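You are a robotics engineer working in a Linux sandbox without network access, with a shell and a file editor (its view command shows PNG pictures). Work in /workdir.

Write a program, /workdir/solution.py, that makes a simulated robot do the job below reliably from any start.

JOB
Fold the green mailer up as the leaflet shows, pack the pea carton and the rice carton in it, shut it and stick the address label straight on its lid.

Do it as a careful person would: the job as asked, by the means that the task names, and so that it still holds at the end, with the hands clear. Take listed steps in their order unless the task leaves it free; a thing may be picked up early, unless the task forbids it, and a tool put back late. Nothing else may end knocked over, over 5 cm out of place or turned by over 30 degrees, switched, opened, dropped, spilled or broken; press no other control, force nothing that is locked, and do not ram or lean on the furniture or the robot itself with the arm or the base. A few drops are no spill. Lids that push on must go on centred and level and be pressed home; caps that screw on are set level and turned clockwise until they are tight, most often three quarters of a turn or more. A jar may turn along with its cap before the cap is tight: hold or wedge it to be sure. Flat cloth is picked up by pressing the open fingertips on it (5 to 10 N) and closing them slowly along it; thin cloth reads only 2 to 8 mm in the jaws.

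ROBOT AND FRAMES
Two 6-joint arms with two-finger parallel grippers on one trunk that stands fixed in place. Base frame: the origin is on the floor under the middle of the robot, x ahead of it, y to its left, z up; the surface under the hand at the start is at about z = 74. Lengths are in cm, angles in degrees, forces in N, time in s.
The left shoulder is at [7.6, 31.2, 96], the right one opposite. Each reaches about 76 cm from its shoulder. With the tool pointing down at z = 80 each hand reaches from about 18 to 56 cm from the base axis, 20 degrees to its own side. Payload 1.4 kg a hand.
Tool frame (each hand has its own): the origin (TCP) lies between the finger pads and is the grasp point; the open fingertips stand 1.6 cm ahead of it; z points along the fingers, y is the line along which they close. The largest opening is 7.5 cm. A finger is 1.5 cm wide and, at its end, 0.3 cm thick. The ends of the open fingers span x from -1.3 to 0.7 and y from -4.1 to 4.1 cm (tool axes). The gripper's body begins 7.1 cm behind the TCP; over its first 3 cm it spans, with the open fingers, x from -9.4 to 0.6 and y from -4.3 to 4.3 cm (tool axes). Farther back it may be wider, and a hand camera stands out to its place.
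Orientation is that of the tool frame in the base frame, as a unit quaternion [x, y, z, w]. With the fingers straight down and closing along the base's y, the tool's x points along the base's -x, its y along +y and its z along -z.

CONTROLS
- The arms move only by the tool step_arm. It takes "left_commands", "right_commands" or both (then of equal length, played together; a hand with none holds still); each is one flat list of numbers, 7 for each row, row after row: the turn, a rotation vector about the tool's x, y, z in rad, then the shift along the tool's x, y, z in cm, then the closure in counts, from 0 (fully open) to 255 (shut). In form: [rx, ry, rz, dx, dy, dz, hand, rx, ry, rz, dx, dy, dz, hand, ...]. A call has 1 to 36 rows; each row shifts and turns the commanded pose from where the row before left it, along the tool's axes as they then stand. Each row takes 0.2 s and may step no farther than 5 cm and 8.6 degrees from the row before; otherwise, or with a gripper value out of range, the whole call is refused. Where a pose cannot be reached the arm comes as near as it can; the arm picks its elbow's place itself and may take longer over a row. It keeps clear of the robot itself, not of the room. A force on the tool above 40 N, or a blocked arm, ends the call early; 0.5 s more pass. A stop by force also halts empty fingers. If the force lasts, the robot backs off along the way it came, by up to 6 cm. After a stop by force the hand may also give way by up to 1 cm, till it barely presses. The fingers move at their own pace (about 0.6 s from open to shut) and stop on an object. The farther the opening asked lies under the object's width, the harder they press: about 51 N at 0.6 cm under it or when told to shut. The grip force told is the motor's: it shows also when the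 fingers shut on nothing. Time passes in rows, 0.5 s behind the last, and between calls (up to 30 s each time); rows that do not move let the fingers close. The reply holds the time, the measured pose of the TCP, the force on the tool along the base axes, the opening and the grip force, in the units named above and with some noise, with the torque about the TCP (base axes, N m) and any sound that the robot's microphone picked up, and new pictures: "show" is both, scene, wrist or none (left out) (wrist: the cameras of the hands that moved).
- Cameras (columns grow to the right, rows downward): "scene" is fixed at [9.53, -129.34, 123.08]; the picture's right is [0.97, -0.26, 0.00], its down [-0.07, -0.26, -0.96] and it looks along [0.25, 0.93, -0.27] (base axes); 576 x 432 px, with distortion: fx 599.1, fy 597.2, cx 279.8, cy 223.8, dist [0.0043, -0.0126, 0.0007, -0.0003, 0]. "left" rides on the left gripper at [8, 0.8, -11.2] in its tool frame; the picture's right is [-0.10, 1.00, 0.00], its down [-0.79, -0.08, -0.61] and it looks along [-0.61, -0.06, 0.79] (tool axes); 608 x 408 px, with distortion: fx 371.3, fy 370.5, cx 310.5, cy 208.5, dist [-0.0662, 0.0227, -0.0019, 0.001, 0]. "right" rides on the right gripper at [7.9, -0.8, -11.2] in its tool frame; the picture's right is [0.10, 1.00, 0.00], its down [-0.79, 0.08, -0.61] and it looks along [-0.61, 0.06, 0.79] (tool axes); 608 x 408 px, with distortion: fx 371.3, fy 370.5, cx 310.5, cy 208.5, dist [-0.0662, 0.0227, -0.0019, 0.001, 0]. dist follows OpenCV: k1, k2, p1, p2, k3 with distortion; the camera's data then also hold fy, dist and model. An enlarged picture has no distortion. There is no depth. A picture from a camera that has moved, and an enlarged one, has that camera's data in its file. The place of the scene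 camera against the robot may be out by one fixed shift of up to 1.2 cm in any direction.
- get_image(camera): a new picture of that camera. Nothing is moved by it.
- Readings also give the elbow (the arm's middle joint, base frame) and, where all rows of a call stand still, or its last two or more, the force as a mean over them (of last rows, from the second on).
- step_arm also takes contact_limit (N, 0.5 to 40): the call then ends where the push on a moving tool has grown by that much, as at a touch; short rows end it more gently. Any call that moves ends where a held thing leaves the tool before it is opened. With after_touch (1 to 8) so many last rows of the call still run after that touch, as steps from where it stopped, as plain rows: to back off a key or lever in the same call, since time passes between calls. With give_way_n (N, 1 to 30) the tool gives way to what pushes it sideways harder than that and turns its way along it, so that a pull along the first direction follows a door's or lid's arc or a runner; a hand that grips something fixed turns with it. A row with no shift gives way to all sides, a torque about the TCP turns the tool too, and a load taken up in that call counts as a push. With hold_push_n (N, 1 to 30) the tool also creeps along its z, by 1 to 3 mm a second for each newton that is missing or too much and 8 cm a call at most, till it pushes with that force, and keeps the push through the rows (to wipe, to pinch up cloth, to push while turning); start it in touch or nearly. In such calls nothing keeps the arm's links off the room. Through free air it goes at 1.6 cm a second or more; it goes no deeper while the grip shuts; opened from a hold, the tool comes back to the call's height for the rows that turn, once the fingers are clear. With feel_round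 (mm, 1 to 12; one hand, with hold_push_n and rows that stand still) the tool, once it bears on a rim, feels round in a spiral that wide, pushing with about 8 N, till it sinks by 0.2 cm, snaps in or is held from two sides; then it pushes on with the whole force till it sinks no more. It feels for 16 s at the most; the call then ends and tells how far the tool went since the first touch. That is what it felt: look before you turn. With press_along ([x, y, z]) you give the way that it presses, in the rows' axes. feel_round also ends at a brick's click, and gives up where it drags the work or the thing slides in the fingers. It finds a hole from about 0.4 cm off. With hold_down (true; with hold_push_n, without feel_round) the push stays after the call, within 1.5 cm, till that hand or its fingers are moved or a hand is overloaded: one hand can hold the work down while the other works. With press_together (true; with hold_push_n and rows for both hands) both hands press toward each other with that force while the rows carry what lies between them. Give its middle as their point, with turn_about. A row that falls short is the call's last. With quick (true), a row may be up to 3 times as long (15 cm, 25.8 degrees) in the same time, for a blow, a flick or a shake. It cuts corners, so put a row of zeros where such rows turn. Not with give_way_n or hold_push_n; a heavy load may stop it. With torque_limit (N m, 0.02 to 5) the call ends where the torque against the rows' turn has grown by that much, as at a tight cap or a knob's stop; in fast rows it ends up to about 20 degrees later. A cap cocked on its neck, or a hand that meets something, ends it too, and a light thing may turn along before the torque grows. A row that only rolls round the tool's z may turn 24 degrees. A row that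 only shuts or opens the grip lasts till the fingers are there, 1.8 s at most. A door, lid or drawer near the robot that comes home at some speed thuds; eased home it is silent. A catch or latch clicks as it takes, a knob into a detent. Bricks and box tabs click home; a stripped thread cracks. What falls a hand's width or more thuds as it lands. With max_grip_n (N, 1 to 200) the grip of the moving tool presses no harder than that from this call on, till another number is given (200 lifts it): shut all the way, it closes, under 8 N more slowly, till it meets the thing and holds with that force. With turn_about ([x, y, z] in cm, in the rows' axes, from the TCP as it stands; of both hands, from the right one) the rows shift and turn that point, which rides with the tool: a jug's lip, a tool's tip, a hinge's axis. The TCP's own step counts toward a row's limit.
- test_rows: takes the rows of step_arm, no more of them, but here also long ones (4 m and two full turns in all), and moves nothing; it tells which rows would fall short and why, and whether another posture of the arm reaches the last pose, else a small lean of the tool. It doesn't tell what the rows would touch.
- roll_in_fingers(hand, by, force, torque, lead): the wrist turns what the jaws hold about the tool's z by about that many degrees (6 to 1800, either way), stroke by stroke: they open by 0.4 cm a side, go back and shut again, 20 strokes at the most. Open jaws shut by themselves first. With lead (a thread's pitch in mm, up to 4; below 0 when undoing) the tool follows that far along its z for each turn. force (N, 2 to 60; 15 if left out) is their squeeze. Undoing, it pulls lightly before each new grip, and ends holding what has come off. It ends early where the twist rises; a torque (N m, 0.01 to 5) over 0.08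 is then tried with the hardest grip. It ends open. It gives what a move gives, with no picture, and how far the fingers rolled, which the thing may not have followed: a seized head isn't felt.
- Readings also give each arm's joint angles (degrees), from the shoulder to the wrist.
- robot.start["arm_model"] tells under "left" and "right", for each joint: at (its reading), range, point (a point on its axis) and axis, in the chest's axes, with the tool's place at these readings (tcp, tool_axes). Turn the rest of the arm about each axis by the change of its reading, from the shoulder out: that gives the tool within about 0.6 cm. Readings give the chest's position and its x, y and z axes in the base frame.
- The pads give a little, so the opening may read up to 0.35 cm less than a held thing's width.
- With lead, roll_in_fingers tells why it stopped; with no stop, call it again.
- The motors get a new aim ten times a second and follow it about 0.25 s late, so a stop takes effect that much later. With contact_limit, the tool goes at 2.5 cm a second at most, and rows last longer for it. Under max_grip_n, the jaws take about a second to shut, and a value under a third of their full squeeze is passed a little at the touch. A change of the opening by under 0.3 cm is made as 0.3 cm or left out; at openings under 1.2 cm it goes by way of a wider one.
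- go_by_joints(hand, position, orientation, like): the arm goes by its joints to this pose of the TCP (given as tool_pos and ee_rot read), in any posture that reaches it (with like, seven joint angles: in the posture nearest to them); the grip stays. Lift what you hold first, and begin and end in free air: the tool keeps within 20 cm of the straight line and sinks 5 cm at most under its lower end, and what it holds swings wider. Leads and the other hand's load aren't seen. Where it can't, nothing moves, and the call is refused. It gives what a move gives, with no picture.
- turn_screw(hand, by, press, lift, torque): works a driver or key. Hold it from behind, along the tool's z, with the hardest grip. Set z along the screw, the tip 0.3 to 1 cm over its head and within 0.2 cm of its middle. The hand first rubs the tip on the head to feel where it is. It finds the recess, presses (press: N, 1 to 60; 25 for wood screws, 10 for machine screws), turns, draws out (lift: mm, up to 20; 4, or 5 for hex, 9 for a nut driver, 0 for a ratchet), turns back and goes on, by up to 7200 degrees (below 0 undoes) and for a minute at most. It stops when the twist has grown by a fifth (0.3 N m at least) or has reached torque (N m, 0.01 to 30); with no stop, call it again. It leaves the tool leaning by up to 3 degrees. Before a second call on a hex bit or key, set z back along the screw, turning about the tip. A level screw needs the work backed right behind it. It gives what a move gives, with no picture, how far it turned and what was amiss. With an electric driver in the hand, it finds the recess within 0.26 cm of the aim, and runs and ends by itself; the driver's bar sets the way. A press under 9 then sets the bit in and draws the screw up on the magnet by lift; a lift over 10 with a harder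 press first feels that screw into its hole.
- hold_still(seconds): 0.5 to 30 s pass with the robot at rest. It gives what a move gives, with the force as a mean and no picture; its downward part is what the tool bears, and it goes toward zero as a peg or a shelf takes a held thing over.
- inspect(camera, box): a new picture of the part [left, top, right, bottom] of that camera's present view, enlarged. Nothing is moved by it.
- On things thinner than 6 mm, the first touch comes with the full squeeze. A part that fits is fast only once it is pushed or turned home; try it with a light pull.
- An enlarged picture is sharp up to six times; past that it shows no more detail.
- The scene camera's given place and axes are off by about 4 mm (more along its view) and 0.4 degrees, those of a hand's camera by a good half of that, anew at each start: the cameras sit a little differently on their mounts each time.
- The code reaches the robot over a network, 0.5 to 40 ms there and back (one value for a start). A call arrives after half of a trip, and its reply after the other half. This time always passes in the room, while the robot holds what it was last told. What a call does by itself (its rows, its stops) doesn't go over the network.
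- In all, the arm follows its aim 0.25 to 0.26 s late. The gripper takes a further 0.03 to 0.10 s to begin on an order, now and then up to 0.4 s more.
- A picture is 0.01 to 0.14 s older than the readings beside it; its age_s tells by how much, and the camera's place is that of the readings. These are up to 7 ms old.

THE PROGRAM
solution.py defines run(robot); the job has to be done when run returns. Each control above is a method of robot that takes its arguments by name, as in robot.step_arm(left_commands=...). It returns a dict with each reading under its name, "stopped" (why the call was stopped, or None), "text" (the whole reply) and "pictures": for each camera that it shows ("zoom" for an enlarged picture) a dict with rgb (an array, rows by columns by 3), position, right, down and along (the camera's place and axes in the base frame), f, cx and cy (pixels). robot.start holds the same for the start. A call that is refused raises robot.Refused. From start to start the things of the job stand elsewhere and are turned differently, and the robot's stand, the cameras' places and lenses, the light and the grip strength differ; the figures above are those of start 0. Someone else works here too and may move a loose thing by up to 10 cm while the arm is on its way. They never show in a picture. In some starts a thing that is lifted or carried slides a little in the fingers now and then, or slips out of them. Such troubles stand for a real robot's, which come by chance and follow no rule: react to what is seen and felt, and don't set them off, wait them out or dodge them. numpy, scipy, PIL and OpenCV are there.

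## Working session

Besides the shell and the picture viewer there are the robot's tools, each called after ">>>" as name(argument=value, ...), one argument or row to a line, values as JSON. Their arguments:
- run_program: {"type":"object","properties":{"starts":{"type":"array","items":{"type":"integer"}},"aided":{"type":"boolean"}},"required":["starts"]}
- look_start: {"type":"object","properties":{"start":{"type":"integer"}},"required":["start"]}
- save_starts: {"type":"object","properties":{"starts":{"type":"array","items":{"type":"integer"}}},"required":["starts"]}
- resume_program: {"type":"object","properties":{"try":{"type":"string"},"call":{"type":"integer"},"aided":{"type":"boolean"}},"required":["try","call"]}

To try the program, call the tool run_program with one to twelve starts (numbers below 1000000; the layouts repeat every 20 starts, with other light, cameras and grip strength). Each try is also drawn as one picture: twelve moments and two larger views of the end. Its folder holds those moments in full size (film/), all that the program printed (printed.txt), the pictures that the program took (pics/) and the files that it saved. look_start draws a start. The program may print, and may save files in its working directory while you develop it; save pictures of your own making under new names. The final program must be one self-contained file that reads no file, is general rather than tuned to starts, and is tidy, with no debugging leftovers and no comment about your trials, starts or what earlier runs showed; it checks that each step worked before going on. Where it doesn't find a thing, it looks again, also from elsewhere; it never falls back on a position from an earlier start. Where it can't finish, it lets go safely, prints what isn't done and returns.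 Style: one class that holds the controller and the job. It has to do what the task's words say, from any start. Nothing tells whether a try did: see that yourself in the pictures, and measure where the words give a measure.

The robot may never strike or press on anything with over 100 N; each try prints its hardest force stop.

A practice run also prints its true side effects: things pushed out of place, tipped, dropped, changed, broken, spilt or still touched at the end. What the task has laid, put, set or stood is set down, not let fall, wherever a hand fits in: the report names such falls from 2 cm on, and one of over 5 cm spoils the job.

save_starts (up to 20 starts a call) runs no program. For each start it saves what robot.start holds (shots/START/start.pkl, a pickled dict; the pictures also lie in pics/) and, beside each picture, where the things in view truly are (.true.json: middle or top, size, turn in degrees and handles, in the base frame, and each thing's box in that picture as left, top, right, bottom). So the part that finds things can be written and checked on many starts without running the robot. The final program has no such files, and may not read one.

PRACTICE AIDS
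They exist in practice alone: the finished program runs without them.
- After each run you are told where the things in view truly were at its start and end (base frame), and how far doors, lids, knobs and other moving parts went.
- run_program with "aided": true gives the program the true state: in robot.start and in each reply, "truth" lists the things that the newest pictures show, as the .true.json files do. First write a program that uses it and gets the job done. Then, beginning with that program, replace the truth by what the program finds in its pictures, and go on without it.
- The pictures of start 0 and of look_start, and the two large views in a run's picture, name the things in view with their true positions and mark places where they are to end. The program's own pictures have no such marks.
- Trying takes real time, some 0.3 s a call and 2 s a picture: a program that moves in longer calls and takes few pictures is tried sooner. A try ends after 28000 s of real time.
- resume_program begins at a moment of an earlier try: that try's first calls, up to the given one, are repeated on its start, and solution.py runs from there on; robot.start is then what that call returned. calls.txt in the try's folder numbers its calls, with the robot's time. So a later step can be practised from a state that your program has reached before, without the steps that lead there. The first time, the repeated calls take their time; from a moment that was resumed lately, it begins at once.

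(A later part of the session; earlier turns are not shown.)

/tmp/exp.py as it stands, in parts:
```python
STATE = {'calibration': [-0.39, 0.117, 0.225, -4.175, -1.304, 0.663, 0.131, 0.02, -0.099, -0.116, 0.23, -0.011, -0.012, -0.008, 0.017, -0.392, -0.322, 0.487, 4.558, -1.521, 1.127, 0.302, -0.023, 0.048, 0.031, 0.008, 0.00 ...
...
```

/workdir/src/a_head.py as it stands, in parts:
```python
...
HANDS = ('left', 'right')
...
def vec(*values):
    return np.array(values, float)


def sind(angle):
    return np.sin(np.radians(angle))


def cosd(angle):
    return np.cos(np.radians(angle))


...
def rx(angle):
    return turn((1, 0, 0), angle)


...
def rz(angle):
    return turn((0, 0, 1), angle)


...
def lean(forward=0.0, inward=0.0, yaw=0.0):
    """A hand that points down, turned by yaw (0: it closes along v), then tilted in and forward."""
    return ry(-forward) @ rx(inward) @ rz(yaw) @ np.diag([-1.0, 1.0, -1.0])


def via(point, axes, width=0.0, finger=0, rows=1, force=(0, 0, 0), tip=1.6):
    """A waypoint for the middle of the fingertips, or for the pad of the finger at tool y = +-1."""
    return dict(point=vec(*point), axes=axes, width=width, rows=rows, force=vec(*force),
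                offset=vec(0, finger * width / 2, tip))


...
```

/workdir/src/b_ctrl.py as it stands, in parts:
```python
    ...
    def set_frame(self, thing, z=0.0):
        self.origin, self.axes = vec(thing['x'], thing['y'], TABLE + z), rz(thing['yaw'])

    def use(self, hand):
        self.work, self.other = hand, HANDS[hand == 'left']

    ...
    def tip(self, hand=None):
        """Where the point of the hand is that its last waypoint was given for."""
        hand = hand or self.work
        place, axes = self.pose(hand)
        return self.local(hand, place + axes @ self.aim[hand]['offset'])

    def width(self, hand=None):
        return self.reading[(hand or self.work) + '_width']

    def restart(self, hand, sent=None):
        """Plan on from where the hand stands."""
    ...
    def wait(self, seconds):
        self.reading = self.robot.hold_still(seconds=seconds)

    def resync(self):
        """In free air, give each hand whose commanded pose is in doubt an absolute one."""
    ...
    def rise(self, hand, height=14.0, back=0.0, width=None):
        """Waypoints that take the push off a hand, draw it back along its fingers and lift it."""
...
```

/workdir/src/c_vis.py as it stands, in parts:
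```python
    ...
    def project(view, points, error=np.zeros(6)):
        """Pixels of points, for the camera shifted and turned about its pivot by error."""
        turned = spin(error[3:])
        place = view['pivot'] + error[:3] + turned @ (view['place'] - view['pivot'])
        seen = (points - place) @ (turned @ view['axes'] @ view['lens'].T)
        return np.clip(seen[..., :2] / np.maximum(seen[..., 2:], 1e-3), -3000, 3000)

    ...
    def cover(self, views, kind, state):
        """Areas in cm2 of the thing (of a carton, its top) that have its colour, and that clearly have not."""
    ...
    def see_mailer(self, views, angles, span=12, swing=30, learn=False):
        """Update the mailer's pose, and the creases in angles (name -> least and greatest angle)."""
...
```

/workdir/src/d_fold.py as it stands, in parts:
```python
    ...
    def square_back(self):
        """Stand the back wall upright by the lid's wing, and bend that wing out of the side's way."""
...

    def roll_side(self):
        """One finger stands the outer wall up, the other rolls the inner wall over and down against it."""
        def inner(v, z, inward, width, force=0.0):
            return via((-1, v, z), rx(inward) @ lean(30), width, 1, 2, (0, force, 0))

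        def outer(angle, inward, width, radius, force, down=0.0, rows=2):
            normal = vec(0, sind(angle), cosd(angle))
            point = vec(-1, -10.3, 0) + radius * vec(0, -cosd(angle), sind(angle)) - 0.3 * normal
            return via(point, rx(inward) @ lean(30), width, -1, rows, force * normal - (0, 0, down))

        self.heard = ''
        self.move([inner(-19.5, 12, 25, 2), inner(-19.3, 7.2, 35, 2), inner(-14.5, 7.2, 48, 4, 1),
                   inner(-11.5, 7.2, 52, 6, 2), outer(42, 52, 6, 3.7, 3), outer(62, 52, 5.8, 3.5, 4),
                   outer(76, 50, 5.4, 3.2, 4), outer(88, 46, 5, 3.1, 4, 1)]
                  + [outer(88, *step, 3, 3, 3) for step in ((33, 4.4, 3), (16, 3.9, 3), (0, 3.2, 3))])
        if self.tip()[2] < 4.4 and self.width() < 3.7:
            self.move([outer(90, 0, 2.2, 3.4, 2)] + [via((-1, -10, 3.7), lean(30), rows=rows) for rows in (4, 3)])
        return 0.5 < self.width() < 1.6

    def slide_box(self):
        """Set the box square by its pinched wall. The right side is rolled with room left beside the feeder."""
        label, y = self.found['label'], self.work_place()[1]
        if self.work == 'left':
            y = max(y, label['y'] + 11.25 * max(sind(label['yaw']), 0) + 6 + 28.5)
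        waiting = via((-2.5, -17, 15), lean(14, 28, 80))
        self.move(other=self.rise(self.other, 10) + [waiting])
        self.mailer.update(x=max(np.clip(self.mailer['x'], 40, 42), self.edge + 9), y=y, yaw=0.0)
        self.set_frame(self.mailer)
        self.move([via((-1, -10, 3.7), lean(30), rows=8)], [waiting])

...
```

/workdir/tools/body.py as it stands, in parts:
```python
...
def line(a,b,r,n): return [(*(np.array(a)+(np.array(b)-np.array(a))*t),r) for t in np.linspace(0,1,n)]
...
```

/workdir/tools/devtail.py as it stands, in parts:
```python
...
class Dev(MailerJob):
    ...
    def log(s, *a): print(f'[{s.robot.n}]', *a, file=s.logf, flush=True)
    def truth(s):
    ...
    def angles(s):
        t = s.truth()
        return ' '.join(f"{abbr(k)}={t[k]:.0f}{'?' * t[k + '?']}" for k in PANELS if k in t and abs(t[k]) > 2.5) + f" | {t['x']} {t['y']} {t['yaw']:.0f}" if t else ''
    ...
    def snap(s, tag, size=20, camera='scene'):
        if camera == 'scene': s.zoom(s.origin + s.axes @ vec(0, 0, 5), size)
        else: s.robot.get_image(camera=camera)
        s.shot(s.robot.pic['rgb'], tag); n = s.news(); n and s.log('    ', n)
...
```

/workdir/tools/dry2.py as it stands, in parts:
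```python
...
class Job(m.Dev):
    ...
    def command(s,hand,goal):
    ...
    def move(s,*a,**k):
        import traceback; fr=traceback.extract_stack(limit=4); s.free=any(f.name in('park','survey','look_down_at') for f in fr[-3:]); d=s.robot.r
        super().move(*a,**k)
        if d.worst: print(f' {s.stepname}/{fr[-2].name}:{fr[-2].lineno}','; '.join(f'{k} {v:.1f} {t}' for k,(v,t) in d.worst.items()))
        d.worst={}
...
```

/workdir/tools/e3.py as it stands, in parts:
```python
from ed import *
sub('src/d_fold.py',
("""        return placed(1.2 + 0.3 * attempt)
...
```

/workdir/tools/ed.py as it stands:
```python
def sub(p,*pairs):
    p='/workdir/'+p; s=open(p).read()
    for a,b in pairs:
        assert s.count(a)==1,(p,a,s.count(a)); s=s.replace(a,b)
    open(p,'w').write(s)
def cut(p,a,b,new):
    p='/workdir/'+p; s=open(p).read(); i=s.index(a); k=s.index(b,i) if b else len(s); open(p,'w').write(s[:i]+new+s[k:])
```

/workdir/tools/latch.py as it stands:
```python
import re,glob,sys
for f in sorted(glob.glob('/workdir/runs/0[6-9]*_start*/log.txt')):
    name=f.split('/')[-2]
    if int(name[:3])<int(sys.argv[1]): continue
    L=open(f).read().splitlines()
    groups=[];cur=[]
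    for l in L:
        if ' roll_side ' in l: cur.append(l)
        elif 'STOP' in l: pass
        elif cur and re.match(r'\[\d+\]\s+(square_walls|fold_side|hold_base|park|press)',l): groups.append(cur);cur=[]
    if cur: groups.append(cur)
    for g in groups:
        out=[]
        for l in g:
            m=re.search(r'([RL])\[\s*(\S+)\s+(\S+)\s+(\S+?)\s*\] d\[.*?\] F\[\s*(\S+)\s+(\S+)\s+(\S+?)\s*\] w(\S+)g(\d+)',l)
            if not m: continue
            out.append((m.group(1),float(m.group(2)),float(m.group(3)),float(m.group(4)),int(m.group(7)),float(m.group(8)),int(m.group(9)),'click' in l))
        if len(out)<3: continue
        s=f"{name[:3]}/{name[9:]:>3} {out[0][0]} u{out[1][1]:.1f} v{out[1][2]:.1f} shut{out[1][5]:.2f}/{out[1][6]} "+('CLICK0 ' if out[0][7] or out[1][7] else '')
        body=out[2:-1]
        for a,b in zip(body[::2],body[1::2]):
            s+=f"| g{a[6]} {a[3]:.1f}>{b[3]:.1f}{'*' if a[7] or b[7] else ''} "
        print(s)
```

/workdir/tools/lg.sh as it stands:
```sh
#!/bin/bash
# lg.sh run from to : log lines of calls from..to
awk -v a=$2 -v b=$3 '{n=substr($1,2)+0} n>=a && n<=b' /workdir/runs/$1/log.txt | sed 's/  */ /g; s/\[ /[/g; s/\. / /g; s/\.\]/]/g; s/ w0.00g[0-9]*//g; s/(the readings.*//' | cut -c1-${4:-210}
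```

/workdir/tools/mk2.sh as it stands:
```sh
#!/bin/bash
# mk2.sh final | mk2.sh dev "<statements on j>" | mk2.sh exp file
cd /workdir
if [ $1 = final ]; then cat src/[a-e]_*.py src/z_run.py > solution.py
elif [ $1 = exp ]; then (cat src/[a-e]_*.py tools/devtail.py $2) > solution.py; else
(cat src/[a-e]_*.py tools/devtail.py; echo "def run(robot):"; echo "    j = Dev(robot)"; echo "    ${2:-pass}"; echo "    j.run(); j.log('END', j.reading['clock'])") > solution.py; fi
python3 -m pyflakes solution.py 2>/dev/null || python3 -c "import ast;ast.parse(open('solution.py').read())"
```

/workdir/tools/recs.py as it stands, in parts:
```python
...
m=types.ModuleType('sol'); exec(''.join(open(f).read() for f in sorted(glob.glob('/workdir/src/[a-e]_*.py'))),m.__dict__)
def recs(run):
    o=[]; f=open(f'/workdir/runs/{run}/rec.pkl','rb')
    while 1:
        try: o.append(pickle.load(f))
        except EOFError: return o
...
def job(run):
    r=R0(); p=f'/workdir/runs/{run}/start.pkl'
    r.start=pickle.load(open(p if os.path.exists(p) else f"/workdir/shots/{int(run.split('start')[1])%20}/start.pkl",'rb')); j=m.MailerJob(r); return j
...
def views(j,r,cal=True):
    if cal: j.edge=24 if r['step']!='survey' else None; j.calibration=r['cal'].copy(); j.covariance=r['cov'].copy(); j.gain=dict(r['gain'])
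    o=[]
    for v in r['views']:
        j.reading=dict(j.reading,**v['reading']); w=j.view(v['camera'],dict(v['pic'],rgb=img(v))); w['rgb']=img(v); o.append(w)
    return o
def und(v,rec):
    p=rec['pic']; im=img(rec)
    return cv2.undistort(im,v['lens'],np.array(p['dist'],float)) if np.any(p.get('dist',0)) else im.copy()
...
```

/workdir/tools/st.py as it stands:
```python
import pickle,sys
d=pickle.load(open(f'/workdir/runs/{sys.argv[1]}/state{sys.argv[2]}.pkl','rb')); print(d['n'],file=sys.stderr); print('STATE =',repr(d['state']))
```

```bash
cd /workdir; for r in runs/094_start*; do grep -B1 -E "(DONE|FAILED) fold_side" $r/log.txt | grep LOOK | sed 's/  */ /g' | python3 -c "
import sys,re
for l in sys.stdin:
    a,b=l.split('||'); h='l' if 'lw=' in a else 'r'
    print('${r:14}',a.strip(),'|| true',*re.findall(h+r'[wti]=\d+',b))"; done
```

```text
101 [184] LOOK True err 0.08 0.11 0.1 lw=51 lt=71 li=31 b=0 || true lw=52 lt=38 li=71
101 [206] LOOK True err 0.11 0.23 -0.5 lw=51 lt=70 li=33 b=0 || true lw=52 lt=38 li=72
101 [228] LOOK True err 0.08 0.12 -0.1 lw=50 lt=61 li=43 b=0 || true lw=52 lt=38 li=72
102 [211] LOOK True err 0.26 -0.01 -0.4 lw=88 lt=68 li=97 b=0 || true lw=90 lt=76 li=103
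102 [242] LOOK True err 0.15 -0.14 -0.4 rw=89 rt=85 ri=96 b=0 || true rw=90 rt=92 ri=88
105 [185] LOOK True err 0.18 -0.01 0.1 lw=59 lt=89 li=98 b=0 || true lw=90 lt=90 li=89
105 [207] LOOK True err 0.27 0.16 -0.3 lw=90 lt=61 li=31 b=0 || true lw=90 lt=90 li=89
105 [230] LOOK True err 0.29 0.18 -0.7 lw=90 lt=63 li=30 b=0 || true lw=90 lt=90 li=89
105 [258] LOOK True err 0.33 0.00 -0.6 rw=91 rt=86 ri=96 b=0 || true rw=90 rt=74 ri=105
108 [188] LOOK True err 0.21 0.19 -0.1 lw=89 lt=91 li=96 b=0 || true lw=90 lt=76 li=103
108 [224] LOOK True err 0.11 0.10 -0.3 rw=50 rt=65 ri=34 b=0 || true rw=52 rt=33 ri=71
108 [245] LOOK True err 0.05 0.06 -0.1 rw=49 rt=62 ri=30 b=0 || true rw=52 rt=34 ri=71
108 [266] LOOK True err 0.04 0.11 -0.7 rw=50 rt=62 ri=30 b=0 || true rw=52 rt=36 ri=71
109 [172] LOOK True err 0.26 -0.11 -0.6 lw=89 lt=75 li=94 b=0 || true lw=90 lt=75 li=104
109 [203] LOOK True err 0.26 -0.25 -0.3 rw=87 rt=86 ri=96 b=0 || true rw=90 rt=88 ri=92
112 [200] LOOK True err 0.42 -0.01 -0.4 lw=87 lt=65 li=92 b=0 || true lw=90 lt=88 li=91
112 [231] LOOK True err 0.34 -0.13 -0.2 rw=90 rt=85 ri=96 b=0 || true rw=90 rt=89 ri=90
114 [183] LOOK True err 0.50 0.08 -1.2 lw=89 lt=64 li=92 b=0 || true lw=90 lt=90 li=90
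114 [210] LOOK True err 0.44 -0.13 0.6 rw=62 rt=92 ri=94 b=0 || true rw=90 rt=90 ri=89
114 [231] LOOK True err 0.53 0.05 0.4 rw=92 rt=59 ri=31 b=0 || true rw=90 rt=91 ri=88
114 [252] LOOK True err 0.49 0.03 0.4 rw=90 rt=57 ri=33 b=0 || true rw=90 rt=91 ri=88
119 [177] LOOK True err -0.04 0.18 0.2 lw=50 lt=73 li=33 b=0 || true lw=52 lt=33 li=72
119 [199] LOOK True err 0.01 0.26 0.1 lw=51 lt=79 li=26 b=0 || true lw=52 lt=33 li=72
119 [221] LOOK True err -0.02 0.46 0.5 lw=67 lt=70 li=38 b=0 || true lw=52 lt=34 li=72
```

```bash
cd /workdir/tools; cat see.py recs.py; python3 see.py 094_start105 185
```

```text
import sys; sys.path.insert(0,'/workdir/tools')
from recs import *
run=sys.argv[1]; ns=[int(a) for a in sys.argv[2:]]; ims=[]; j=job(run)
for r in recs(run):
    if r['n'] in ns:
        v=views(j,r)
        for w,q in zip(v,r['views']):
            im=und(w,q)
            if r['what']=='thing':
                k=r['kind']; e=j.colours(w,k)[1]; im[e>0]=(im[e>0]*0.7+np.array([0,0,70])).astype('u1'); draw(j,w,None,k,r['guess'],(255,0,0),im)
                s,d,a=j.fit(v,k,r['guess'],dict(x=3,y=3,yaw=15,z=.1)); draw(j,w,None,k,s,(0,255,0),im); print(r['n'],a,d,j.cover(v,k,s))
            if r['what']=='held':
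                k=r['kind']; e=j.colours(w,k)[1]; im[e>0]=(im[e>0]*0.7+np.array([0,0,70])).astype('u1'); draw(j,w,None,k,r['guess'],(255,0,0),im)
                s,d,a=j.fit(v,k,r['guess'],r['free']); draw(j,w,None,k,s,(0,255,0),im); print(r['n'],a,d,j.cover(v,k,s))
            im=(255*(im/255.)**.8).astype('u1'); cv2.putText(im,f"{r['n']} {q['camera']}",(5,25),0,.8,(255,255,0),2); ims.append(im)
sheet(ims,'/tmp/a.jpg',3,(500,340))
import sys,pickle,glob,types,re,os; sys.path.insert(0,'/workdir/tools')
import numpy as np, cv2
np.set_printoptions(precision=2,suppress=True,linewidth=200)
m=types.ModuleType('sol'); exec(''.join(open(f).read() for f in sorted(glob.glob('/workdir/src/[a-e]_*.py'))),m.__dict__)
def recs(run):
    o=[]; f=open(f'/workdir/runs/{run}/rec.pkl','rb')
    while 1:
        try: o.append(pickle.load(f))
        except EOFError: return o
class R0: 
    class Refused(Exception): pass
def job(run):
    r=R0(); p=f'/workdir/runs/{run}/start.pkl'
    r.start=pickle.load(open(p if os.path.exists(p) else f"/workdir/shots/{int(run.split('start')[1])%20}/start.pkl",'rb')); j=m.MailerJob(r); return j
def img(v): return cv2.imdecode(v['jpg'],1)[...,::-1]
def views(j,r,cal=True):
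    if cal: j.edge=24 if r['step']!='survey' else None; j.calibration=r['cal'].copy(); j.covariance=r['cov'].copy(); j.gain=dict(r['gain'])
    o=[]
    for v in r['views']:
        j.reading=dict(j.reading,**v['reading']); w=j.view(v['camera'],dict(v['pic'],rgb=img(v))); w['rgb']=img(v); o.append(w)
    return o
def und(v,rec):
    p=rec['pic']; im=img(rec)
    return cv2.undistort(im,v['lens'],np.array(p['dist'],float)) if np.any(p.get('dist',0)) else im.copy()
def draw(j,v,rec,kind,state,col=(255,0,255),im=None):
    im=und(v,rec) if im is None else im
    for a,o,f in j.faces(kind,state): cv2.polylines(im,[j.project(v,f[0]@a.T+o).astype('i4')],True,col,1)
    return im
def sheet(ims,path,cols=3,size=(456,306)):
    ims=[cv2.resize(np.ascontiguousarray(i),size,interpolation=cv2.INTER_AREA) for i in ims]; ims+=[ims[0]*0]*(-len(ims)%cols)
    cv2.imwrite(path,np.vstack([np.hstack(ims[i:i+cols]) for i in range(0,len(ims),cols)])[...,::-1])
```

View /tmp/a.jpg

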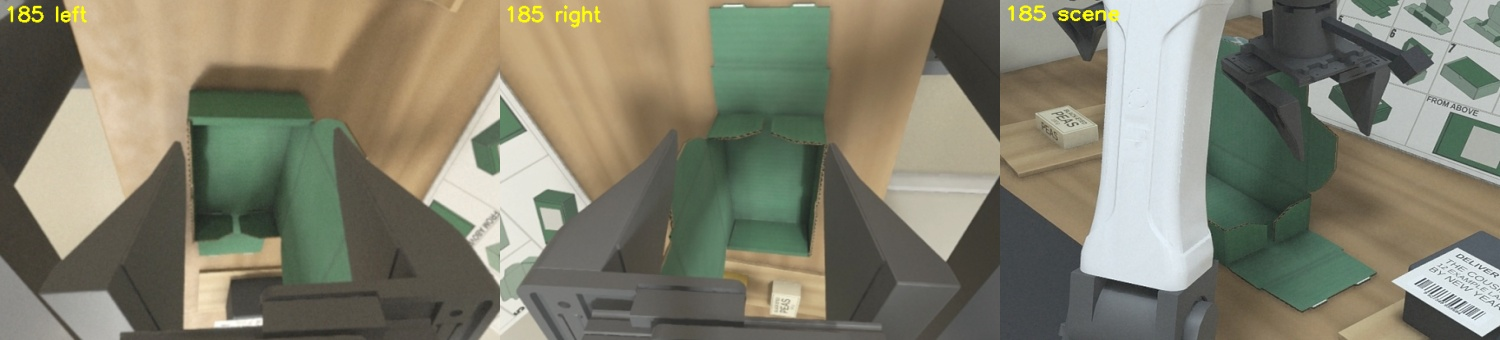

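```bash
cd /workdir/tools; cat > side2.py <<'E'
from recs import *
for run in sorted(glob.glob('/workdir/runs/094_*')+glob.glob('/workdir/runs/085_*')):
    run=os.path.basename(run); j=job(run); o=[]
    for r in recs(run):
        if r['what']!='mailer' or not r['step'].startswith('fold_side') or len(r['angles'])!=3: continue
        h=list(r['angles'])[0].split()[0]; t=r['truth']; v=views(j,r); j.mailer=dict(r['before']); j.see_mailer(v,r['angles']); s=dict(j.mailer)
        def sc(a): return j.cover(v,'mailer',dict(s,**dict(zip(r['angles'],a))))@(1,-1)
        o.append(f"{h[0]}{t[h+' wall']:.0f}:{s[h+' wall']:.0f}/{sc((90,85,95))-max(sc((52,35,71)),sc((60,34,79)),sc((52,50,20))):.0f}")
    print(run,*o)
E
python3 side2.py; cd /workdir; python3 - <<'E'
import sys; sys.path.insert(0,'tools')
from ed import *
cut('src/d_fold.py',"    def roll_side(self):","    def slide_box(self):",'''    def roll_side(self):
        """One finger stands the outer wall up, the other rolls the inner wall over and down against it.

        The inner fingertip moves ever farther from the crease, so that its friction draws the wall's top flat.
        """
        def inner(v, z, inward, width, force=0.0):
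            return via((-1, v, z), rx(inward) @ lean(30), width, 1, 2, (0, force, 0))

        def outer(angle, inward, width, radius, force, down=0.0, rows=2):
            normal = vec(0, sind(angle), cosd(angle))
            point = vec(-1, -10.3, 0) + radius * vec(0, -cosd(angle), sind(angle)) - 0.3 * normal
            return via(point, rx(inward) @ lean(30), width, -1, rows, force * normal - (0, 0, down))

        self.heard = ''
        self.move([inner(-19.5, 12, 25, 2), inner(-19.3, 7.2, 35, 2), inner(-14.5, 7.2, 48, 4, 1),
                   inner(-11.5, 7.2, 52, 6, 2), outer(42, 52, 6, 3.7, 3), outer(62, 52, 5.3, 3.6, 4),
                   outer(76, 52, 4.6, 3.6, 4), outer(88, 52, 4.1, 3.6, 4, 2)]
                  + [outer(88, *step, 3, down, 3) for *step, down in ((37, 3.7, 3.3, 6), (23, 3.3, 2.9, 7), (12, 2.7, 2.3, 7))])
        if self.tip()[2] < 3.6 and self.width() < 3.3:
            self.move([outer(90, 4, 1.9, 1.8, 2, 6, 3)]
                      + [via((-1, -10, 1.4), lean(30), rows=rows, force=(0, 0, -5)) for rows in (4, 3)])
        return 0.5 < self.width() < 1.6

''')
E
cat > tools/e_roll.py <<'E'
def run(robot):
    j = Dev(robot); d = STATE; j.calibration = vec(*d['calibration']); j.gain = {k: vec(*v) for k, v in d['gain'].items()}; j.mailer = d['mailer']; j.use('right'); j.set_frame(j.mailer)
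    for h in HANDS: j.restart(h)
    j.unsure = {'right'}; j.resync(); j.TRACE = True; j.SPLIT = {'roll_side'}; j.snap = lambda *a: 0
    j.aim["left"]["width"] = 0
    j.square_back(); j.log(j.roll_side()); j.log(j.angles())
    j.move([via((-1, -10.6, z), lean(30), 7, rows=4) for z in (4, 10)]); j.wait(5); Dev.snap(j, "end"); j.log(j.angles())
E
(python3 tools/st.py 085_start116 6_0; cat tools/e_roll.py) > /tmp/exp.py; tools/mk2.sh exp /tmp/exp.py
```

```text
085_start102
085_start105 r49:45/-65 r50:48/-62 r51:47/-39
085_start107 r90:86/15 l90:89/23
085_start108 r52:49/-63 r52:48/-61 r52:48/-64
085_start109 r52:50/-34 r52:51/-35 r52:51/-36
085_start112 r90:93/23 l62:58/-32 l61:57/-34 l61:57/-35
085_start114 r90:93/20 r90:94/20 r90:94/20
085_start116 r52:48/-36 r52:50/-39 r52:49/-41
094_start101 l52:50/-39 l52:50/-40 l52:50/-40
094_start102 l90:89/24 r90:87/17
094_start105 l90:59/23 l90:90/29 l90:90/32 r90:91/24
094_start108 l90:88/44 r52:49/-55 r52:49/-54 r52:49/-55
094_start109 l90:90/21 r90:88/17
094_start112 l90:87/28 r90:90/23
094_start114 l90:91/31 r90:62/22 r90:91/21 r90:90/19
094_start119 l52:50/-40 l52:51/-37 l52:51/-38156
```

>>> resume_program(
  try="085_start116",
  call=172,
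  aided=true,
)

```text
start 116: the program ran to its end; ended at 394 s after 20 calls; force stops 0; side effects: parcel is still touched; picture: runs/095_start116/film.png
truly, at the start (base frame, cm): green mailer middle [42.4, -5.4, 74.1], turned -112.0 degrees; pea carton middle [46.8, 26.4, 76.3], turned -91.0 degrees; green mailer inside top [42.8, -5.5, 74.3], turned -112.0 degrees; rice carton middle [57.8, 25.7, 76.3], turned -98.0 degrees; address label middle [42.6, -47.6, 82.4], turned -83.0 degrees; green mailer right wall top middle [36.4, -20.2, 74.1], turned to 0.0 degrees (shut 90.0, open 0.0); green mailer right inner wall middle [35.3, -22.9, 74.1], turned to 0.0 degrees (shut 90.0, open 0.0); green mailer right outer wall middle [37.5, -17.4, 74.1], turned to 0.0 degrees (shut 90.0, open 0.0); green mailer left front ear middle [39.2, 9.7, 74.1], turned to -0.0 degrees (shut 90.0, open 0.0); green mailer right front ear middle [29.6, -13.8, 74.1], turned to -0.0 degrees (shut 90.0, open 0.0); green mailer right back ear middle [45.7, -20.4, 74.1], turned to 0.0 degrees (shut 90.0, open 0.0); green mailer front wall middle [34.3, -2.0, 74.1], turned to 0.0 degrees (shut 90.0, open 0.0); green mailer left outer wall middle [47.4, 6.7, 74.1], turned to 0.0 degrees (shut 90.0, open 0.0); green mailer left wall top middle [48.5, 9.4, 74.1], turned to 0.0 degrees (shut 90.0, open 0.0); green mailer left inner wall middle [49.6, 12.1, 74.1], turned to 0.0 degrees (shut 90.0, open 0.0); green mailer back wall middle [50.6, -8.7, 74.1], turned to -0.0 degrees (shut 90.0, open 0.0)
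truly, at the end (base frame, cm): green mailer middle [40.2, -7.0, 74.1], turned -96.0 degrees; green mailer inside top [40.6, -7.0, 74.3], turned -96.0 degrees; address label middle [42.6, -47.6, 82.4], turned -83.0 degrees; green mailer left front ear middle [37.8, 3.4, 76.6], turned to 88.3 degrees (shut 90.0, open 0.0); green mailer right inner wall middle [39.1, -18.0, 79.8], turned to 62.6 degrees (shut 90.0, open 0.0); green mailer left back ear middle [44.7, 2.6, 76.8], turned to 91.1 degrees (shut 90.0, open 0.0); green mailer front wall middle [34.1, -6.4, 76.8], turned to 91.4 degrees (shut 90.0, open 0.0); green mailer right wall top middle [38.8, -20.5, 78.6], turned to 47.9 degrees (shut 90.0, open 0.0); green mailer left outer wall middle [41.5, 6.0, 74.2], turned to 0.3 degrees (shut 90.0, open 0.0); green mailer back wall middle [46.5, -7.6, 76.8], turned to 86.5 degrees (shut 90.0, open 0.0); green mailer right lid wing middle [46.0, -18.7, 85.6], turned to -0.8 degrees (shut 90.0, open 0.0); green mailer right front ear middle [35.8, -16.6, 76.6], turned to 89.2 degrees (shut 90.0, open 0.0); green mailer right outer wall middle [39.0, -18.9, 76.2], turned to 51.4 degrees (shut 90.0, open 0.0); green mailer left wall top middle [41.7, 8.9, 74.2], turned to -0.2 degrees (shut 90.0, open 0.0); green mailer lid middle [47.0, -7.6, 85.4], turned to -0.6 degrees (shut 90.0, open 0.0); green mailer left lid wing middle [48.1, 3.4, 85.6], turned to 2.5 degrees (shut 90.0, open 0.0)
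truly, parts that move: green mailer right wall top turns from 90 (shut) to 0 (open) degrees: 0 at the start, 0 to 94.9 on the way, 47.9 at the end; green mailer right inner wall turns from 90 (shut) to 0 (open) degrees: 0 at the start, 0 to 109.4 on the way, 62.6 at the end; green mailer right outer wall turns from 90 (shut) to 0 (open) degrees: 0 at the start, 0 to 90.5 on the way, 51.4 at the end; green mailer left front ear turns from 90 (shut) to 0 (open) degrees: -0 at the start, -0 to 88.3 on the way, 88.3 at the end; green mailer right front ear turns from 90 (shut) to 0 (open) degrees: -0 at the start, -0 to 90.3 on the way, 89.2 at the end; green mailer right back ear turns from 90 (shut) to 0 (open) degrees: 0 at the start, 0 to 0 on the way, 0 at the end; green mailer front wall turns from 90 (shut) to 0 (open) degrees: 0 at the start, 0 to 92.2 on the way, 91.4 at the end; green mailer left outer wall turns from 90 (shut) to 0 (open) degrees: 0 at the start, 0 to 0.3 on the way, 0.3 at the end
```

```bash
cd /workdir; tools/lg.sh 095_start116 0 99 170
```

```text
[3] square_back R[0.1 -22 15 ] d[0.1 0 0 ] F[5 -2 1] w5.04g0 a0 >> x=40.1 y=-7.0 yaw=-6 lfe=88 lbe=91 fw=92 bw=88 ri=4 rt=28 rfe=89 rw=41
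[4] roll_side R[-0.9 -19.5 12.1] d[0.1 -0 0.1] F[5 -2 -1] w2.03g0 a0 
[5] roll_side R[-1.1 -19.4 7.1] d[-0.1 -0.1 -0.1] F[1 0 2] w2.03g0 a0 
[6] roll_side R[-1.1 -14.4 7.2] d[-0.1 0.1 0 ] F[0 -2 3] w4.03g0 a0 >> rt=34 rw=49
[7] roll_side R[-1.4 -11.1 7.4] d[-0.4 0.4 0.2] F[0 -2 4] w5.98g0 a1 >> rw=73
[8] roll_side R[-1 -12.5 3 ] d[0 0.7 0.8] F[1 -2 3] w5.98g0 a3 >> rw=86
[9] roll_side R[-1 -11.2 4.2] d[0 1.1 1.1] F[-1 -2 0] w5.25g0 a4 >> rt=40
[10] roll_side R[-1 -10.5 4.5] d[-0 1 1] F[2 -4 0] w4.55g1 a4 >> rw=90
[11] roll_side R[-1.2 -10.4 3.7] d[-0.2 0.3 0.2] F[1 -4 4] w4.03g1 a1 >> ri=10 rt=52
[12] roll_side R[-1.2 -10.3 3.5] d[-0.2 0.4 0.2] F[-1 -4 3] w3.74g1 a1 >> ri=22 rt=69
[13] roll_side R[-1.2 -10.3 3.2] d[-0.2 0.4 0.3] F[-2 -3 4] w3.18g1 a1 >> ri=55
[14] roll_side R[-1.5 -10.2 1.9] d[-0.5 0.5 -0.4] F[-1 -4 3] w2.59g2 a1 >> ri=63 rt=91
[15] roll_side R[-1.5 -10 1.7] d[-0.5 0.6 -0.1] F[-4 -4 8] w2.13g16 a2 >> rt=95
[16] roll_side R[-1.4 -9.8 1.7] d[-0.4 0.2 0.3] F[-2 -1 11] w0.88g40 a1 >> ri=109 rt=71
[17] roll_side R[-1.4 -9.8 1.7] d[-0.4 0.2 0.3] F[-3 -2 11] w0.88g41 a1 
[17] True
[17] fw=91 bw=86 lbe=91 lfe=88 rfe=90 rw=90 rt=71 ri=109 | 40.2 -7.0 -6
[18] run R[-0.8 -10.7 10.2] d[0.2 -0.1 0.2] F[-1 0 -3] w7.03g0 a0 
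[20] >> ri=63 rt=48 rw=51
[20] fw=91 bw=86 lbe=91 lfe=88 rfe=89 rw=51 rt=48 ri=63 | 40.2 -7.0 -6
```

```bash
cd /workdir/tools; cat > slot.py <<'E'
from recs import *
run='094_start119'; j=job(run); ims=[]
R=[r for r in recs(run) if r['what']=='mailer' and r['step']=='survey']
for r in (R[2],R[4]):
    v=views(j,r); j.mailer=dict(r['before']); j.see_mailer(v,{},learn=False); s=j.mailer
    for w,q in zip(v[:2],r['views']):
        sg=1 if q['camera']=='left' else -1
        U,V=np.meshgrid(np.arange(-7,7,0.04),sg*np.arange(8,23,0.04)); P=np.stack([U,V,U*0+0.3],-1)@m.rz(s['yaw']).T+[s['x'],s['y'],74]
        px=j.project(w,P).astype('f4'); im=cv2.remap(und(w,q),px[...,0],px[...,1],cv2.INTER_CUBIC)
        for vv in (9,10,10.3,15.7,16.3,21.5,22): y=int((vv-8)/0.04); cv2.line(im,(0,y),(12,y),(255,0,0),1)
        ims.append(im)
cv2.imwrite('/tmp/a.jpg',np.hstack(ims)[...,::-1])
E
python3 slot.py
```

```text
(no output)
```

View /tmp/a.jpg

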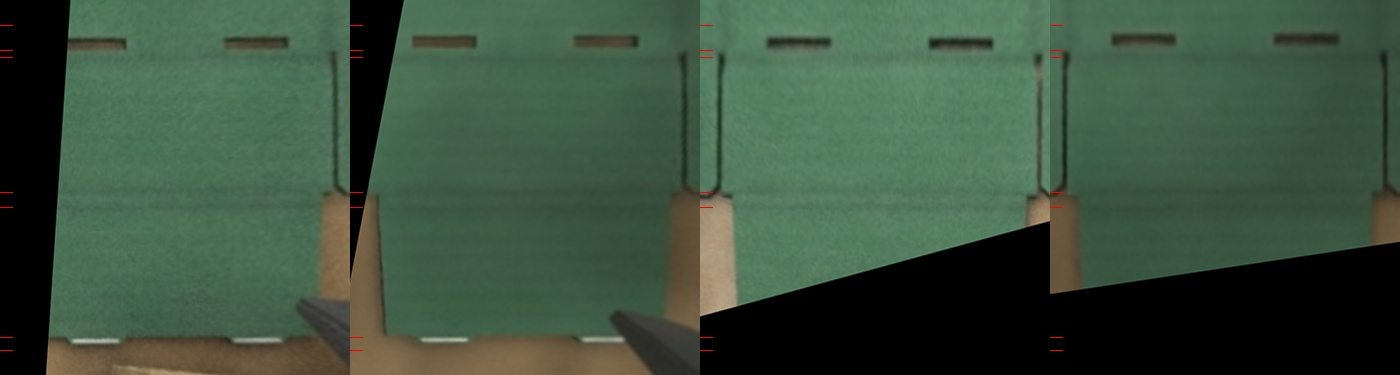

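```bash
cd /workdir; tools/lg.sh 094_start119 155 162 150; cat > tools/e_roll.py <<'E'
def tab(j, h):
    t = j.truth(); w, a, b = (t[h + k] for k in (' wall', ' top', ' inner'))
    j.log(f"   TAB {w:.1f} {a:.1f} {b:.1f} v={10.3 + 5.4 * cosd(w) + 0.6 * cosd(w + a) + 5.5 * cosd(w + a + b):.2f} z={5.4 * sind(w) + 0.6 * sind(w + a) + 5.5 * sind(w + a + b) - 0.15:.2f}")
def begin(robot, h):
    j = Dev(robot); d = STATE; j.calibration = vec(*d['calibration']); j.gain = {k: vec(*v) for k, v in d['gain'].items()}; j.mailer = d['mailer']; j.found = d['found']; j.edge = d['edge']; j.use(h); j.set_frame(j.mailer)
    for k in HANDS: j.restart(k)
    j.unsure = {h}; j.resync(); j.TRACE = True; j.snap = lambda *a: 0; j.aim[j.other]['width'] = 0
    j.sent[j.other] = j.command(j.other, dict(j.aim[j.other], force=vec(0, 0, -16)))
    mv = j.move
    def move(work=(), other=(), **k):
        k.setdefault('tag', 'm'); mv(work, other, **k)
        if work and j.width() < 3.5: tab(j, h)
    j.move = move
    return j
def tilted(angle, z, width=0.0, rows=3, push=0.0):
    return via(vec(-1, -10.45, 5.6) + rx(-angle) @ vec(0, 0.45, z - 5.6), rx(-angle) @ lean(30), width, rows=rows, force=push * vec(0, -0.6, -1))
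def end(j):
    j.move([via((-1, -10.6, z), lean(30), 7, rows=4) for z in (4, 10)]); j.wait(3); Dev.snap(j, "end"); j.log(j.angles())
E
(python3 tools/st.py 094_start119 6_0; cat tools/e_roll.py; cat <<'E'
def run(robot):
    j = begin(robot, 'left'); j.roll_side()
    j.move([via((-1, -10, 1.4), lean(30), rows=4, force=(0, 0, -15))])
    j.move(other=j.rise(j.other, 10) + [via((-2.5, -17, 15), lean(14, 28, 80))])
    for a in (8, 16, 24):
        if 'click' not in j.heard: j.move([tilted(a, 1.4, push=7), tilted(a, 1.4, push=7, rows=2)])
    j.move([tilted(20, 1.4, 2.5), tilted(0, 1.4, 2.5)]); end(j)
E
) > /tmp/exp.py; tools/mk2.sh exp /tmp/exp.py
```

```text
[155] raise_side L[-1.6 -21.3 0.1] d[-0.6 0.2 0.1] F[-4 -7 0] w5.09g3 a1 >> lw=0
[156] raise_side L[-1.6 -20.4 3.8] d[-0.6 0.1 0 ] F[3 -7 0] w5.09g4 a1 >> li=14 lt=15
[157] raise_side L[-1.3 -19 1.3] d[-0.3 0 0 ] F[0 -2 3] w5.02g0 a0 >> li=31 lt=10
[158] raise_side L[-1.4 -17.2 2.5] d[-0.4 0 -0.1] F[0 0 -2] w0.22g50 a1 >> li=39 lt=15 lw=6
[159] raise_side L[-1.4 -10.3 8 ] d[-0.4 -0.1 -0.5] F[-2 -7 -3] w0.22g50 a1 >> li=12 lt=6 lw=84
[161] raise_side L[-1.1 -14.8 12.9] d[-0.1 0.1 0.3] F[-1 2 -3] w4.03g0 a0 >> li=26 lw=44
[162] roll_side L[-0.5 -10.2 3.6] d[0.5 0.5 0.6] F[-3 -6 4] w3.14g2 a1 >> li=113 lt=25 lw=90145
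```

>>> resume_program(
  try="094_start119",
  call=161,
  aided=true,
)

```text
start 119: the program ran to its end; ended at 395 s after 12 calls; force stops 0; side effects: none; picture: runs/096_start119/film.png
truly, at the start (base frame, cm): green mailer middle [38.3, 8.2, 74.1], turned -87.0 degrees; pea carton middle [39.3, 53.1, 76.3], turned -167.0 degrees; green mailer inside top [38.7, 8.2, 74.3], turned -87.0 degrees; rice carton middle [41.1, 42.3, 76.3], turned -175.0 degrees; address label middle [36.8, -31.3, 82.4], turned -93.0 degrees; label feeder middle [40.5, -31.5, 78.6], turned -93.0 degrees; parcel label board middle [45.4, -31.7, 75.9], turned -93.0 degrees; green mailer left front ear middle [28.9, 20.3, 74.1], turned to -0.0 degrees (shut 90.0, open 0.0); green mailer left inner wall middle [37.2, 27.0, 74.1], turned to 0.0 degrees (shut 90.0, open 0.0); green mailer left wall top middle [37.4, 24.1, 74.1], turned to 0.0 degrees (shut 90.0, open 0.0); green mailer left outer wall middle [37.5, 21.1, 74.1], turned to 0.0 degrees (shut 90.0, open 0.0); green mailer left back ear middle [46.2, 21.3, 74.1], turned to 0.0 degrees (shut 90.0, open 0.0); parcel goods board middle [40.2, 47.7, 75.9], turned -171.0 degrees; green mailer front wall middle [29.5, 7.6, 74.1], turned to 0.0 degrees (shut 90.0, open 0.0); green mailer right inner wall middle [39.4, -10.7, 74.1], turned to 0.0 degrees (shut 90.0, open 0.0); green mailer right wall top middle [39.2, -7.8, 74.1], turned to 0.0 degrees (shut 90.0, open 0.0)
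truly, at the end (base frame, cm): green mailer middle [40.5, 2.6, 74.1], turned -87.0 degrees; pea carton middle [39.3, 53.1, 76.3], turned -167.0 degrees; green mailer inside top [40.9, 2.7, 74.3], turned -87.0 degrees; rice carton middle [41.1, 42.3, 76.3], turned -175.0 degrees; address label middle [36.8, -31.3, 82.4], turned -93.0 degrees; green mailer left inner wall middle [39.9, 13.9, 80.0], turned to 70.2 degrees (shut 90.0, open 0.0); green mailer left wall top middle [39.7, 16.2, 78.7], turned to 34.5 degrees (shut 90.0, open 0.0); green mailer left lid wing middle [46.5, 14.1, 85.6], turned to -2.0 degrees (shut 90.0, open 0.0); green mailer left front ear middle [36.6, 12.5, 76.6], turned to 89.0 degrees (shut 90.0, open 0.0); green mailer left outer wall middle [39.8, 14.6, 76.3], turned to 52.1 degrees (shut 90.0, open 0.0); green mailer left back ear middle [43.4, 12.9, 76.8], turned to 88.4 degrees (shut 90.0, open 0.0); green mailer right lid wing middle [47.7, -8.1, 85.6], turned to 0.1 degrees (shut 90.0, open 0.0); green mailer lid middle [47.1, 3.0, 85.4], turned to -0.3 degrees (shut 90.0, open 0.0); green mailer front wall middle [34.5, 2.3, 76.8], turned to 91.6 degrees (shut 90.0, open 0.0); green mailer back wall middle [46.8, 3.0, 76.8], turned to 88.0 degrees (shut 90.0, open 0.0); green mailer right front ear middle [37.7, -7.5, 76.6], turned to 91.3 degrees (shut 90.0, open 0.0)
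truly, parts that move: green mailer left front ear turns from 90 (shut) to 0 (open) degrees: -0 at the start, -70.3 to 150.3 on the way, 89 at the end; green mailer left inner wall turns from 90 (shut) to 0 (open) degrees: 0 at the start, -0.2 to 122.5 on the way, 70.2 at the end; green mailer left wall top turns from 90 (shut) to 0 (open) degrees: 0 at the start, -0.4 to 63.3 on the way, 34.5 at the end; green mailer left outer wall turns from 90 (shut) to 0 (open) degrees: 0 at the start, 0 to 90.6 on the way, 52.1 at the end; green mailer left back ear turns from 90 (shut) to 0 (open) degrees: 0 at the start, -41.9 to 149.3 on the way, 88.4 at the end; green mailer front wall turns from 90 (shut) to 0 (open) degrees: 0 at the start, 0 to 158.2 on the way, 91.6 at the end; green mailer right inner wall turns from 90 (shut) to 0 (open) degrees: 0 at the start, 0 to 0.3 on the way, 0.1 at the end; green mailer right wall top turns from 90 (shut) to 0 (open) degrees: 0 at the start, -0.2 to 0.1 on the way, 0.1 at the end
```

```bash
cd /workdir; tools/lg.sh 096_start119 0 99 150
```

```text
[2] m L[-0.9 -10.3 2.1] d[0.1 0.3 -0.2] F[-1 -4 4] w2.69g2 a1 >> x=40.8 y=2.4 yaw=4 rfe=92 rbe=88 fw=92 li=104 bw=89 lt=49 lfe=90 lw=90 lbe=90
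[2] TAB 89.7 48.7 104.4 v=7.37 z=0.76
[3] m L[-1.2 -9.9 1.3] d[-0.2 0.1 -0.1] F[-2 -3 6] w0.83g46 a1 >> li=122 lt=57
[3] TAB 90.6 56.8 122.5 v=9.73 z=0.07
[4] m L[-1.4 -10.1 1.1] d[-0.4 -0.1 -0.3] F[-2 -3 18] w0.83g46 a1 
[4] TAB 90.5 57.5 121.8 v=9.72 z=0.07
[5] m R[-2.1 -17 14.7] d[0.4 -0 -0.3] F[4 1 -1] a1 
[6] m L[-0.9 -10 1.3] d[0.1 0.6 -0 ] F[-5 -5 9] w0.93g50 a4 >> x=41.2
[6] TAB 90.5 60.1 119.4 v=9.73 z=0.04
[7] m L[-0.4 -8.9 1.8] d[0.6 2.2 0.4] F[-2 -5 12] w1.02g50 a9 >> x=41.8 y=1.2 li=118 lt=61
[7] TAB 90.5 61.3 118.3 v=9.73 z=0.03
[8] m L[-0.3 -9 1.8] d[0.7 2.8 0.2] F[-2 -4 13] w1.54g47 a10 
[8] TAB 90.5 63.3 116.4 v=9.73 z=0.01
[9] m L[-0.9 -10 1.4] d[0.1 0 0 ] F[2 3 -1] w2.43g1 a0 >> x=40.8 y=3.0 li=112 lt=49
[9] TAB 89.0 49.4 112.5 v=8.15 z=0.45
[10] m L[-1 -10.6 10 ] d[0 0 -0] F[0 -1 -3] w7.01g0 a0 >> y=2.6 li=70 lt=34 lw=52
[12] fw=92 bw=88 lbe=88 lfe=89 lw=52 lt=34 li=70 rbe=88? rfe=91 | 40.5 2.6 3
```

```bash
cd /workdir; for r in runs/094_start* runs/091*; do echo $r $(grep -E "lock_side" $r/log.txt | grep -E "w1\.[3-9]" | grep -oE "w1\.[0-9]+g[0-9]+ a[0-9]+( heard: click)?" | head -5 | tr '\n' ' '); done; python3 tools/latch.py 69 | tail -30 | cut -c1-200
```

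```text
runs/094_start101 w1.50g52 a7 w1.65g52 a8 w1.79g52 a8 w1.50g52 a8 w1.63g52 a9
runs/094_start102 w1.44g53 a7 heard: click w1.48g53 a7 heard: click
runs/094_start105 w1.47g53 a6 heard: click w1.54g53 a6 w1.63g53 a7 w1.66g53 a7 w1.50g53 a7
runs/094_start108 w1.56g53 a7 heard: click w1.48g52 a7 w1.67g52 a7 w1.82g52 a8 w1.52g52 a8
runs/094_start109 w1.42g59 a8 heard: click w1.50g59 a7 heard: click
runs/094_start112 w1.49g57 a8 heard: click w1.54g57 a6 heard: click
runs/094_start114 w1.52g52 a6 heard: click w1.48g52 a6 heard: click w1.56g52 a6 w1.68g52 a7 w1.76g52 a8
runs/094_start119 w1.54g50 a6 w1.70g50 a7 w1.79g50 a7 w1.60g50 a6 w1.73g50 a6
runs/091_start116 w1.57g54 a6 heard: click
077/108 R u0.1 v-8.1 shut1.06/49 | g22 2.8>2.8 | g24 2.8>2.8 | g15 2.8>2.5 | g20 2.6>2.6 
077/108 R u-1.7 v-10.2 shut0.84/50 | g10 1.4>1.0 | g33 1.7>1.7 | g9 1.8>0.8* 
077/108 L u-0.7 v-9.9 shut0.87/35 | g10 2.0>0.8* 
077/111 R u-1.0 v-8.6 shut0.88/55 | g24 2.1>1.9* 
077/111 L u-0.3 v-10.0 shut0.85/54 | g12 2.4>1.3* 
085/105 R u-0.2 v-7.9 shut0.00/41 | g38 3.0>2.4 | g37 2.9>2.2 | g36 2.8>2.1 | g37 2.6>1.8 
085/107 R u-0.7 v-10.0 shut0.83/51 | g26 1.7>1.6* 
085/107 L u-0.5 v-10.0 shut0.83/51 | g32 2.0>2.0 | g34 2.1>2.0 | g9 2.0>0.9* 
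085/108 R u-0.7 v-9.5 shut0.84/52 | g11 1.8>1.2 | g17 1.9>1.2 | g8 2.0>0.7 | g31 1.9>1.9 
085/108 R u-2.0 v-10.1 shut0.84/51 | g11 1.0>0.7 | g35 1.8>1.7 | g29 1.8>1.8 | g9 1.9>0.9 
085/108 R u-2.1 v-10.2 shut0.84/52 | g11 1.3>0.7 | g34 1.7>1.7 | g28 1.8>1.8 | g9 1.9>1.4 
085/109 R u-0.5 v-9.9 shut0.86/28 | g36 1.6>1.6 | g36 1.8>1.8 | g10 1.9>0.6 | g28 1.7>1.6 
085/109 R u-1.3 v-9.8 shut0.86/31 | g10 1.0>0.5 | g38 1.5>1.4 | g50 1.6>1.6 | g35 1.8>1.8 
085/109 R u-1.7 v-9.8 shut0.83/57 | g38 1.3>1.3 | g38 1.5>1.5 | g11 1.7>0.6 | g38 1.9>1.9 
085/112 R u-1.1 v-9.0 shut0.86/57 | g29 1.9>1.9 | g32 2.0>2.0 | g12 2.1>1.4* 
085/112 L u-0.7 v-9.7 shut0.84/46 | g13 1.5>0.9 | g32 1.4>1.3 | g49 1.5>1.4 | g12 1.5>1.2 
085/112 L u-1.6 v-10.1 shut0.86/24 | g9 1.2>0.9 | g38 1.1>1.0 | g22 1.1>1.0 | g34 1.2>1.1 
085/112 L u-1.6 v-10.1 shut0.84/57 | g13 1.2>0.9 | g38 1.1>1.1 | g24 1.2>1.1 | g34 1.2>1.2 
085/114 R u-0.7 v-9.9 shut0.86/52 | g11 1.7>1.0 | g21 1.8>1.7 | g7 1.8>1.0 | g14 1.8>0.9 
085/114 R u-1.7 v-9.8 shut0.86/52 | g10 1.3>0.9 | g35 1.5>1.5 | g9 1.6>0.9 | g14 2.0>1.2 
085/114 R u-1.6 v-9.8 shut0.86/52 | g10 1.5>0.9 | g34 1.7>1.7 | g10 1.8>1.0 | g14 1.8>1.1 
085/116 R u-1.0 v-8.0 shut0.88/50 | g26 2.1>1.9 | g31 2.0>2.0 | g10 2.0>0.9 | g12 2.0>1.5 
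085/116 R u-1.6 v-10.1 shut0.84/53 | g10 1.5>0.5 | g36 1.9>1.9 | g24 2.0>1.8 | g34 1.8>1.8 
085/116 R u-2.0 v-10.0 shut0.84/53 | g12 1.1>0.5 | g36 1.7>1.7 | g32 1.8>1.8 | g9 1.9>0.6 
086/116 R u-1.0 v-19.3 shut2.10/0 | g0 7.2>7.3 | g0 2.9>3.1 | g0 3.6>3.8 | g1 3.1>3.6 | g1 2.8>2.2 | g2 2.0>2.1 | g50 2.3>2.3 | g2 2.3>2.3 | g25 2.4>2.3 | g25 1.3>1.3 | g24 2.1>2.1 | g2 2.1>2.1 | g20 
087/116 R u-1.1 v-19.4 shut1.99/0 | g0 7.2>7.3 | g0 3.0>4.1 | g1 4.2>3.9 | g0 3.9>3.9 | g2 3.4>2.7 | g2 1.9>1.4 | g43 1.3>1.5 | g1 1.6>1.8 
088/116 R u-0.6 v-10.1 shut1.61/2 | g29 2.5>1.8 | g1 2.3>2.5 | g12 0.4>1.2 | g34 2.5>1.8 | g0 2.4>2.5 | g21 1.3>1.7 | g33 2.5>1.8 
089/116 R u-1.2 v-9.6 shut0.84/54 | g54 3.6>3.7 | g54 3.7>3.7 
090/116 R u-0.7 v-9.9 shut0.88/29 | g41 11.7>3.6 | g54 3.8>3.8* 
095/116 R u-1.1 v-19.4 shut2.03/0 | g0 7.2>7.4 | g0 3.0>4.2 | g1 4.5>3.7 | g1 3.5>3.2 | g2 1.9>1.7 
```

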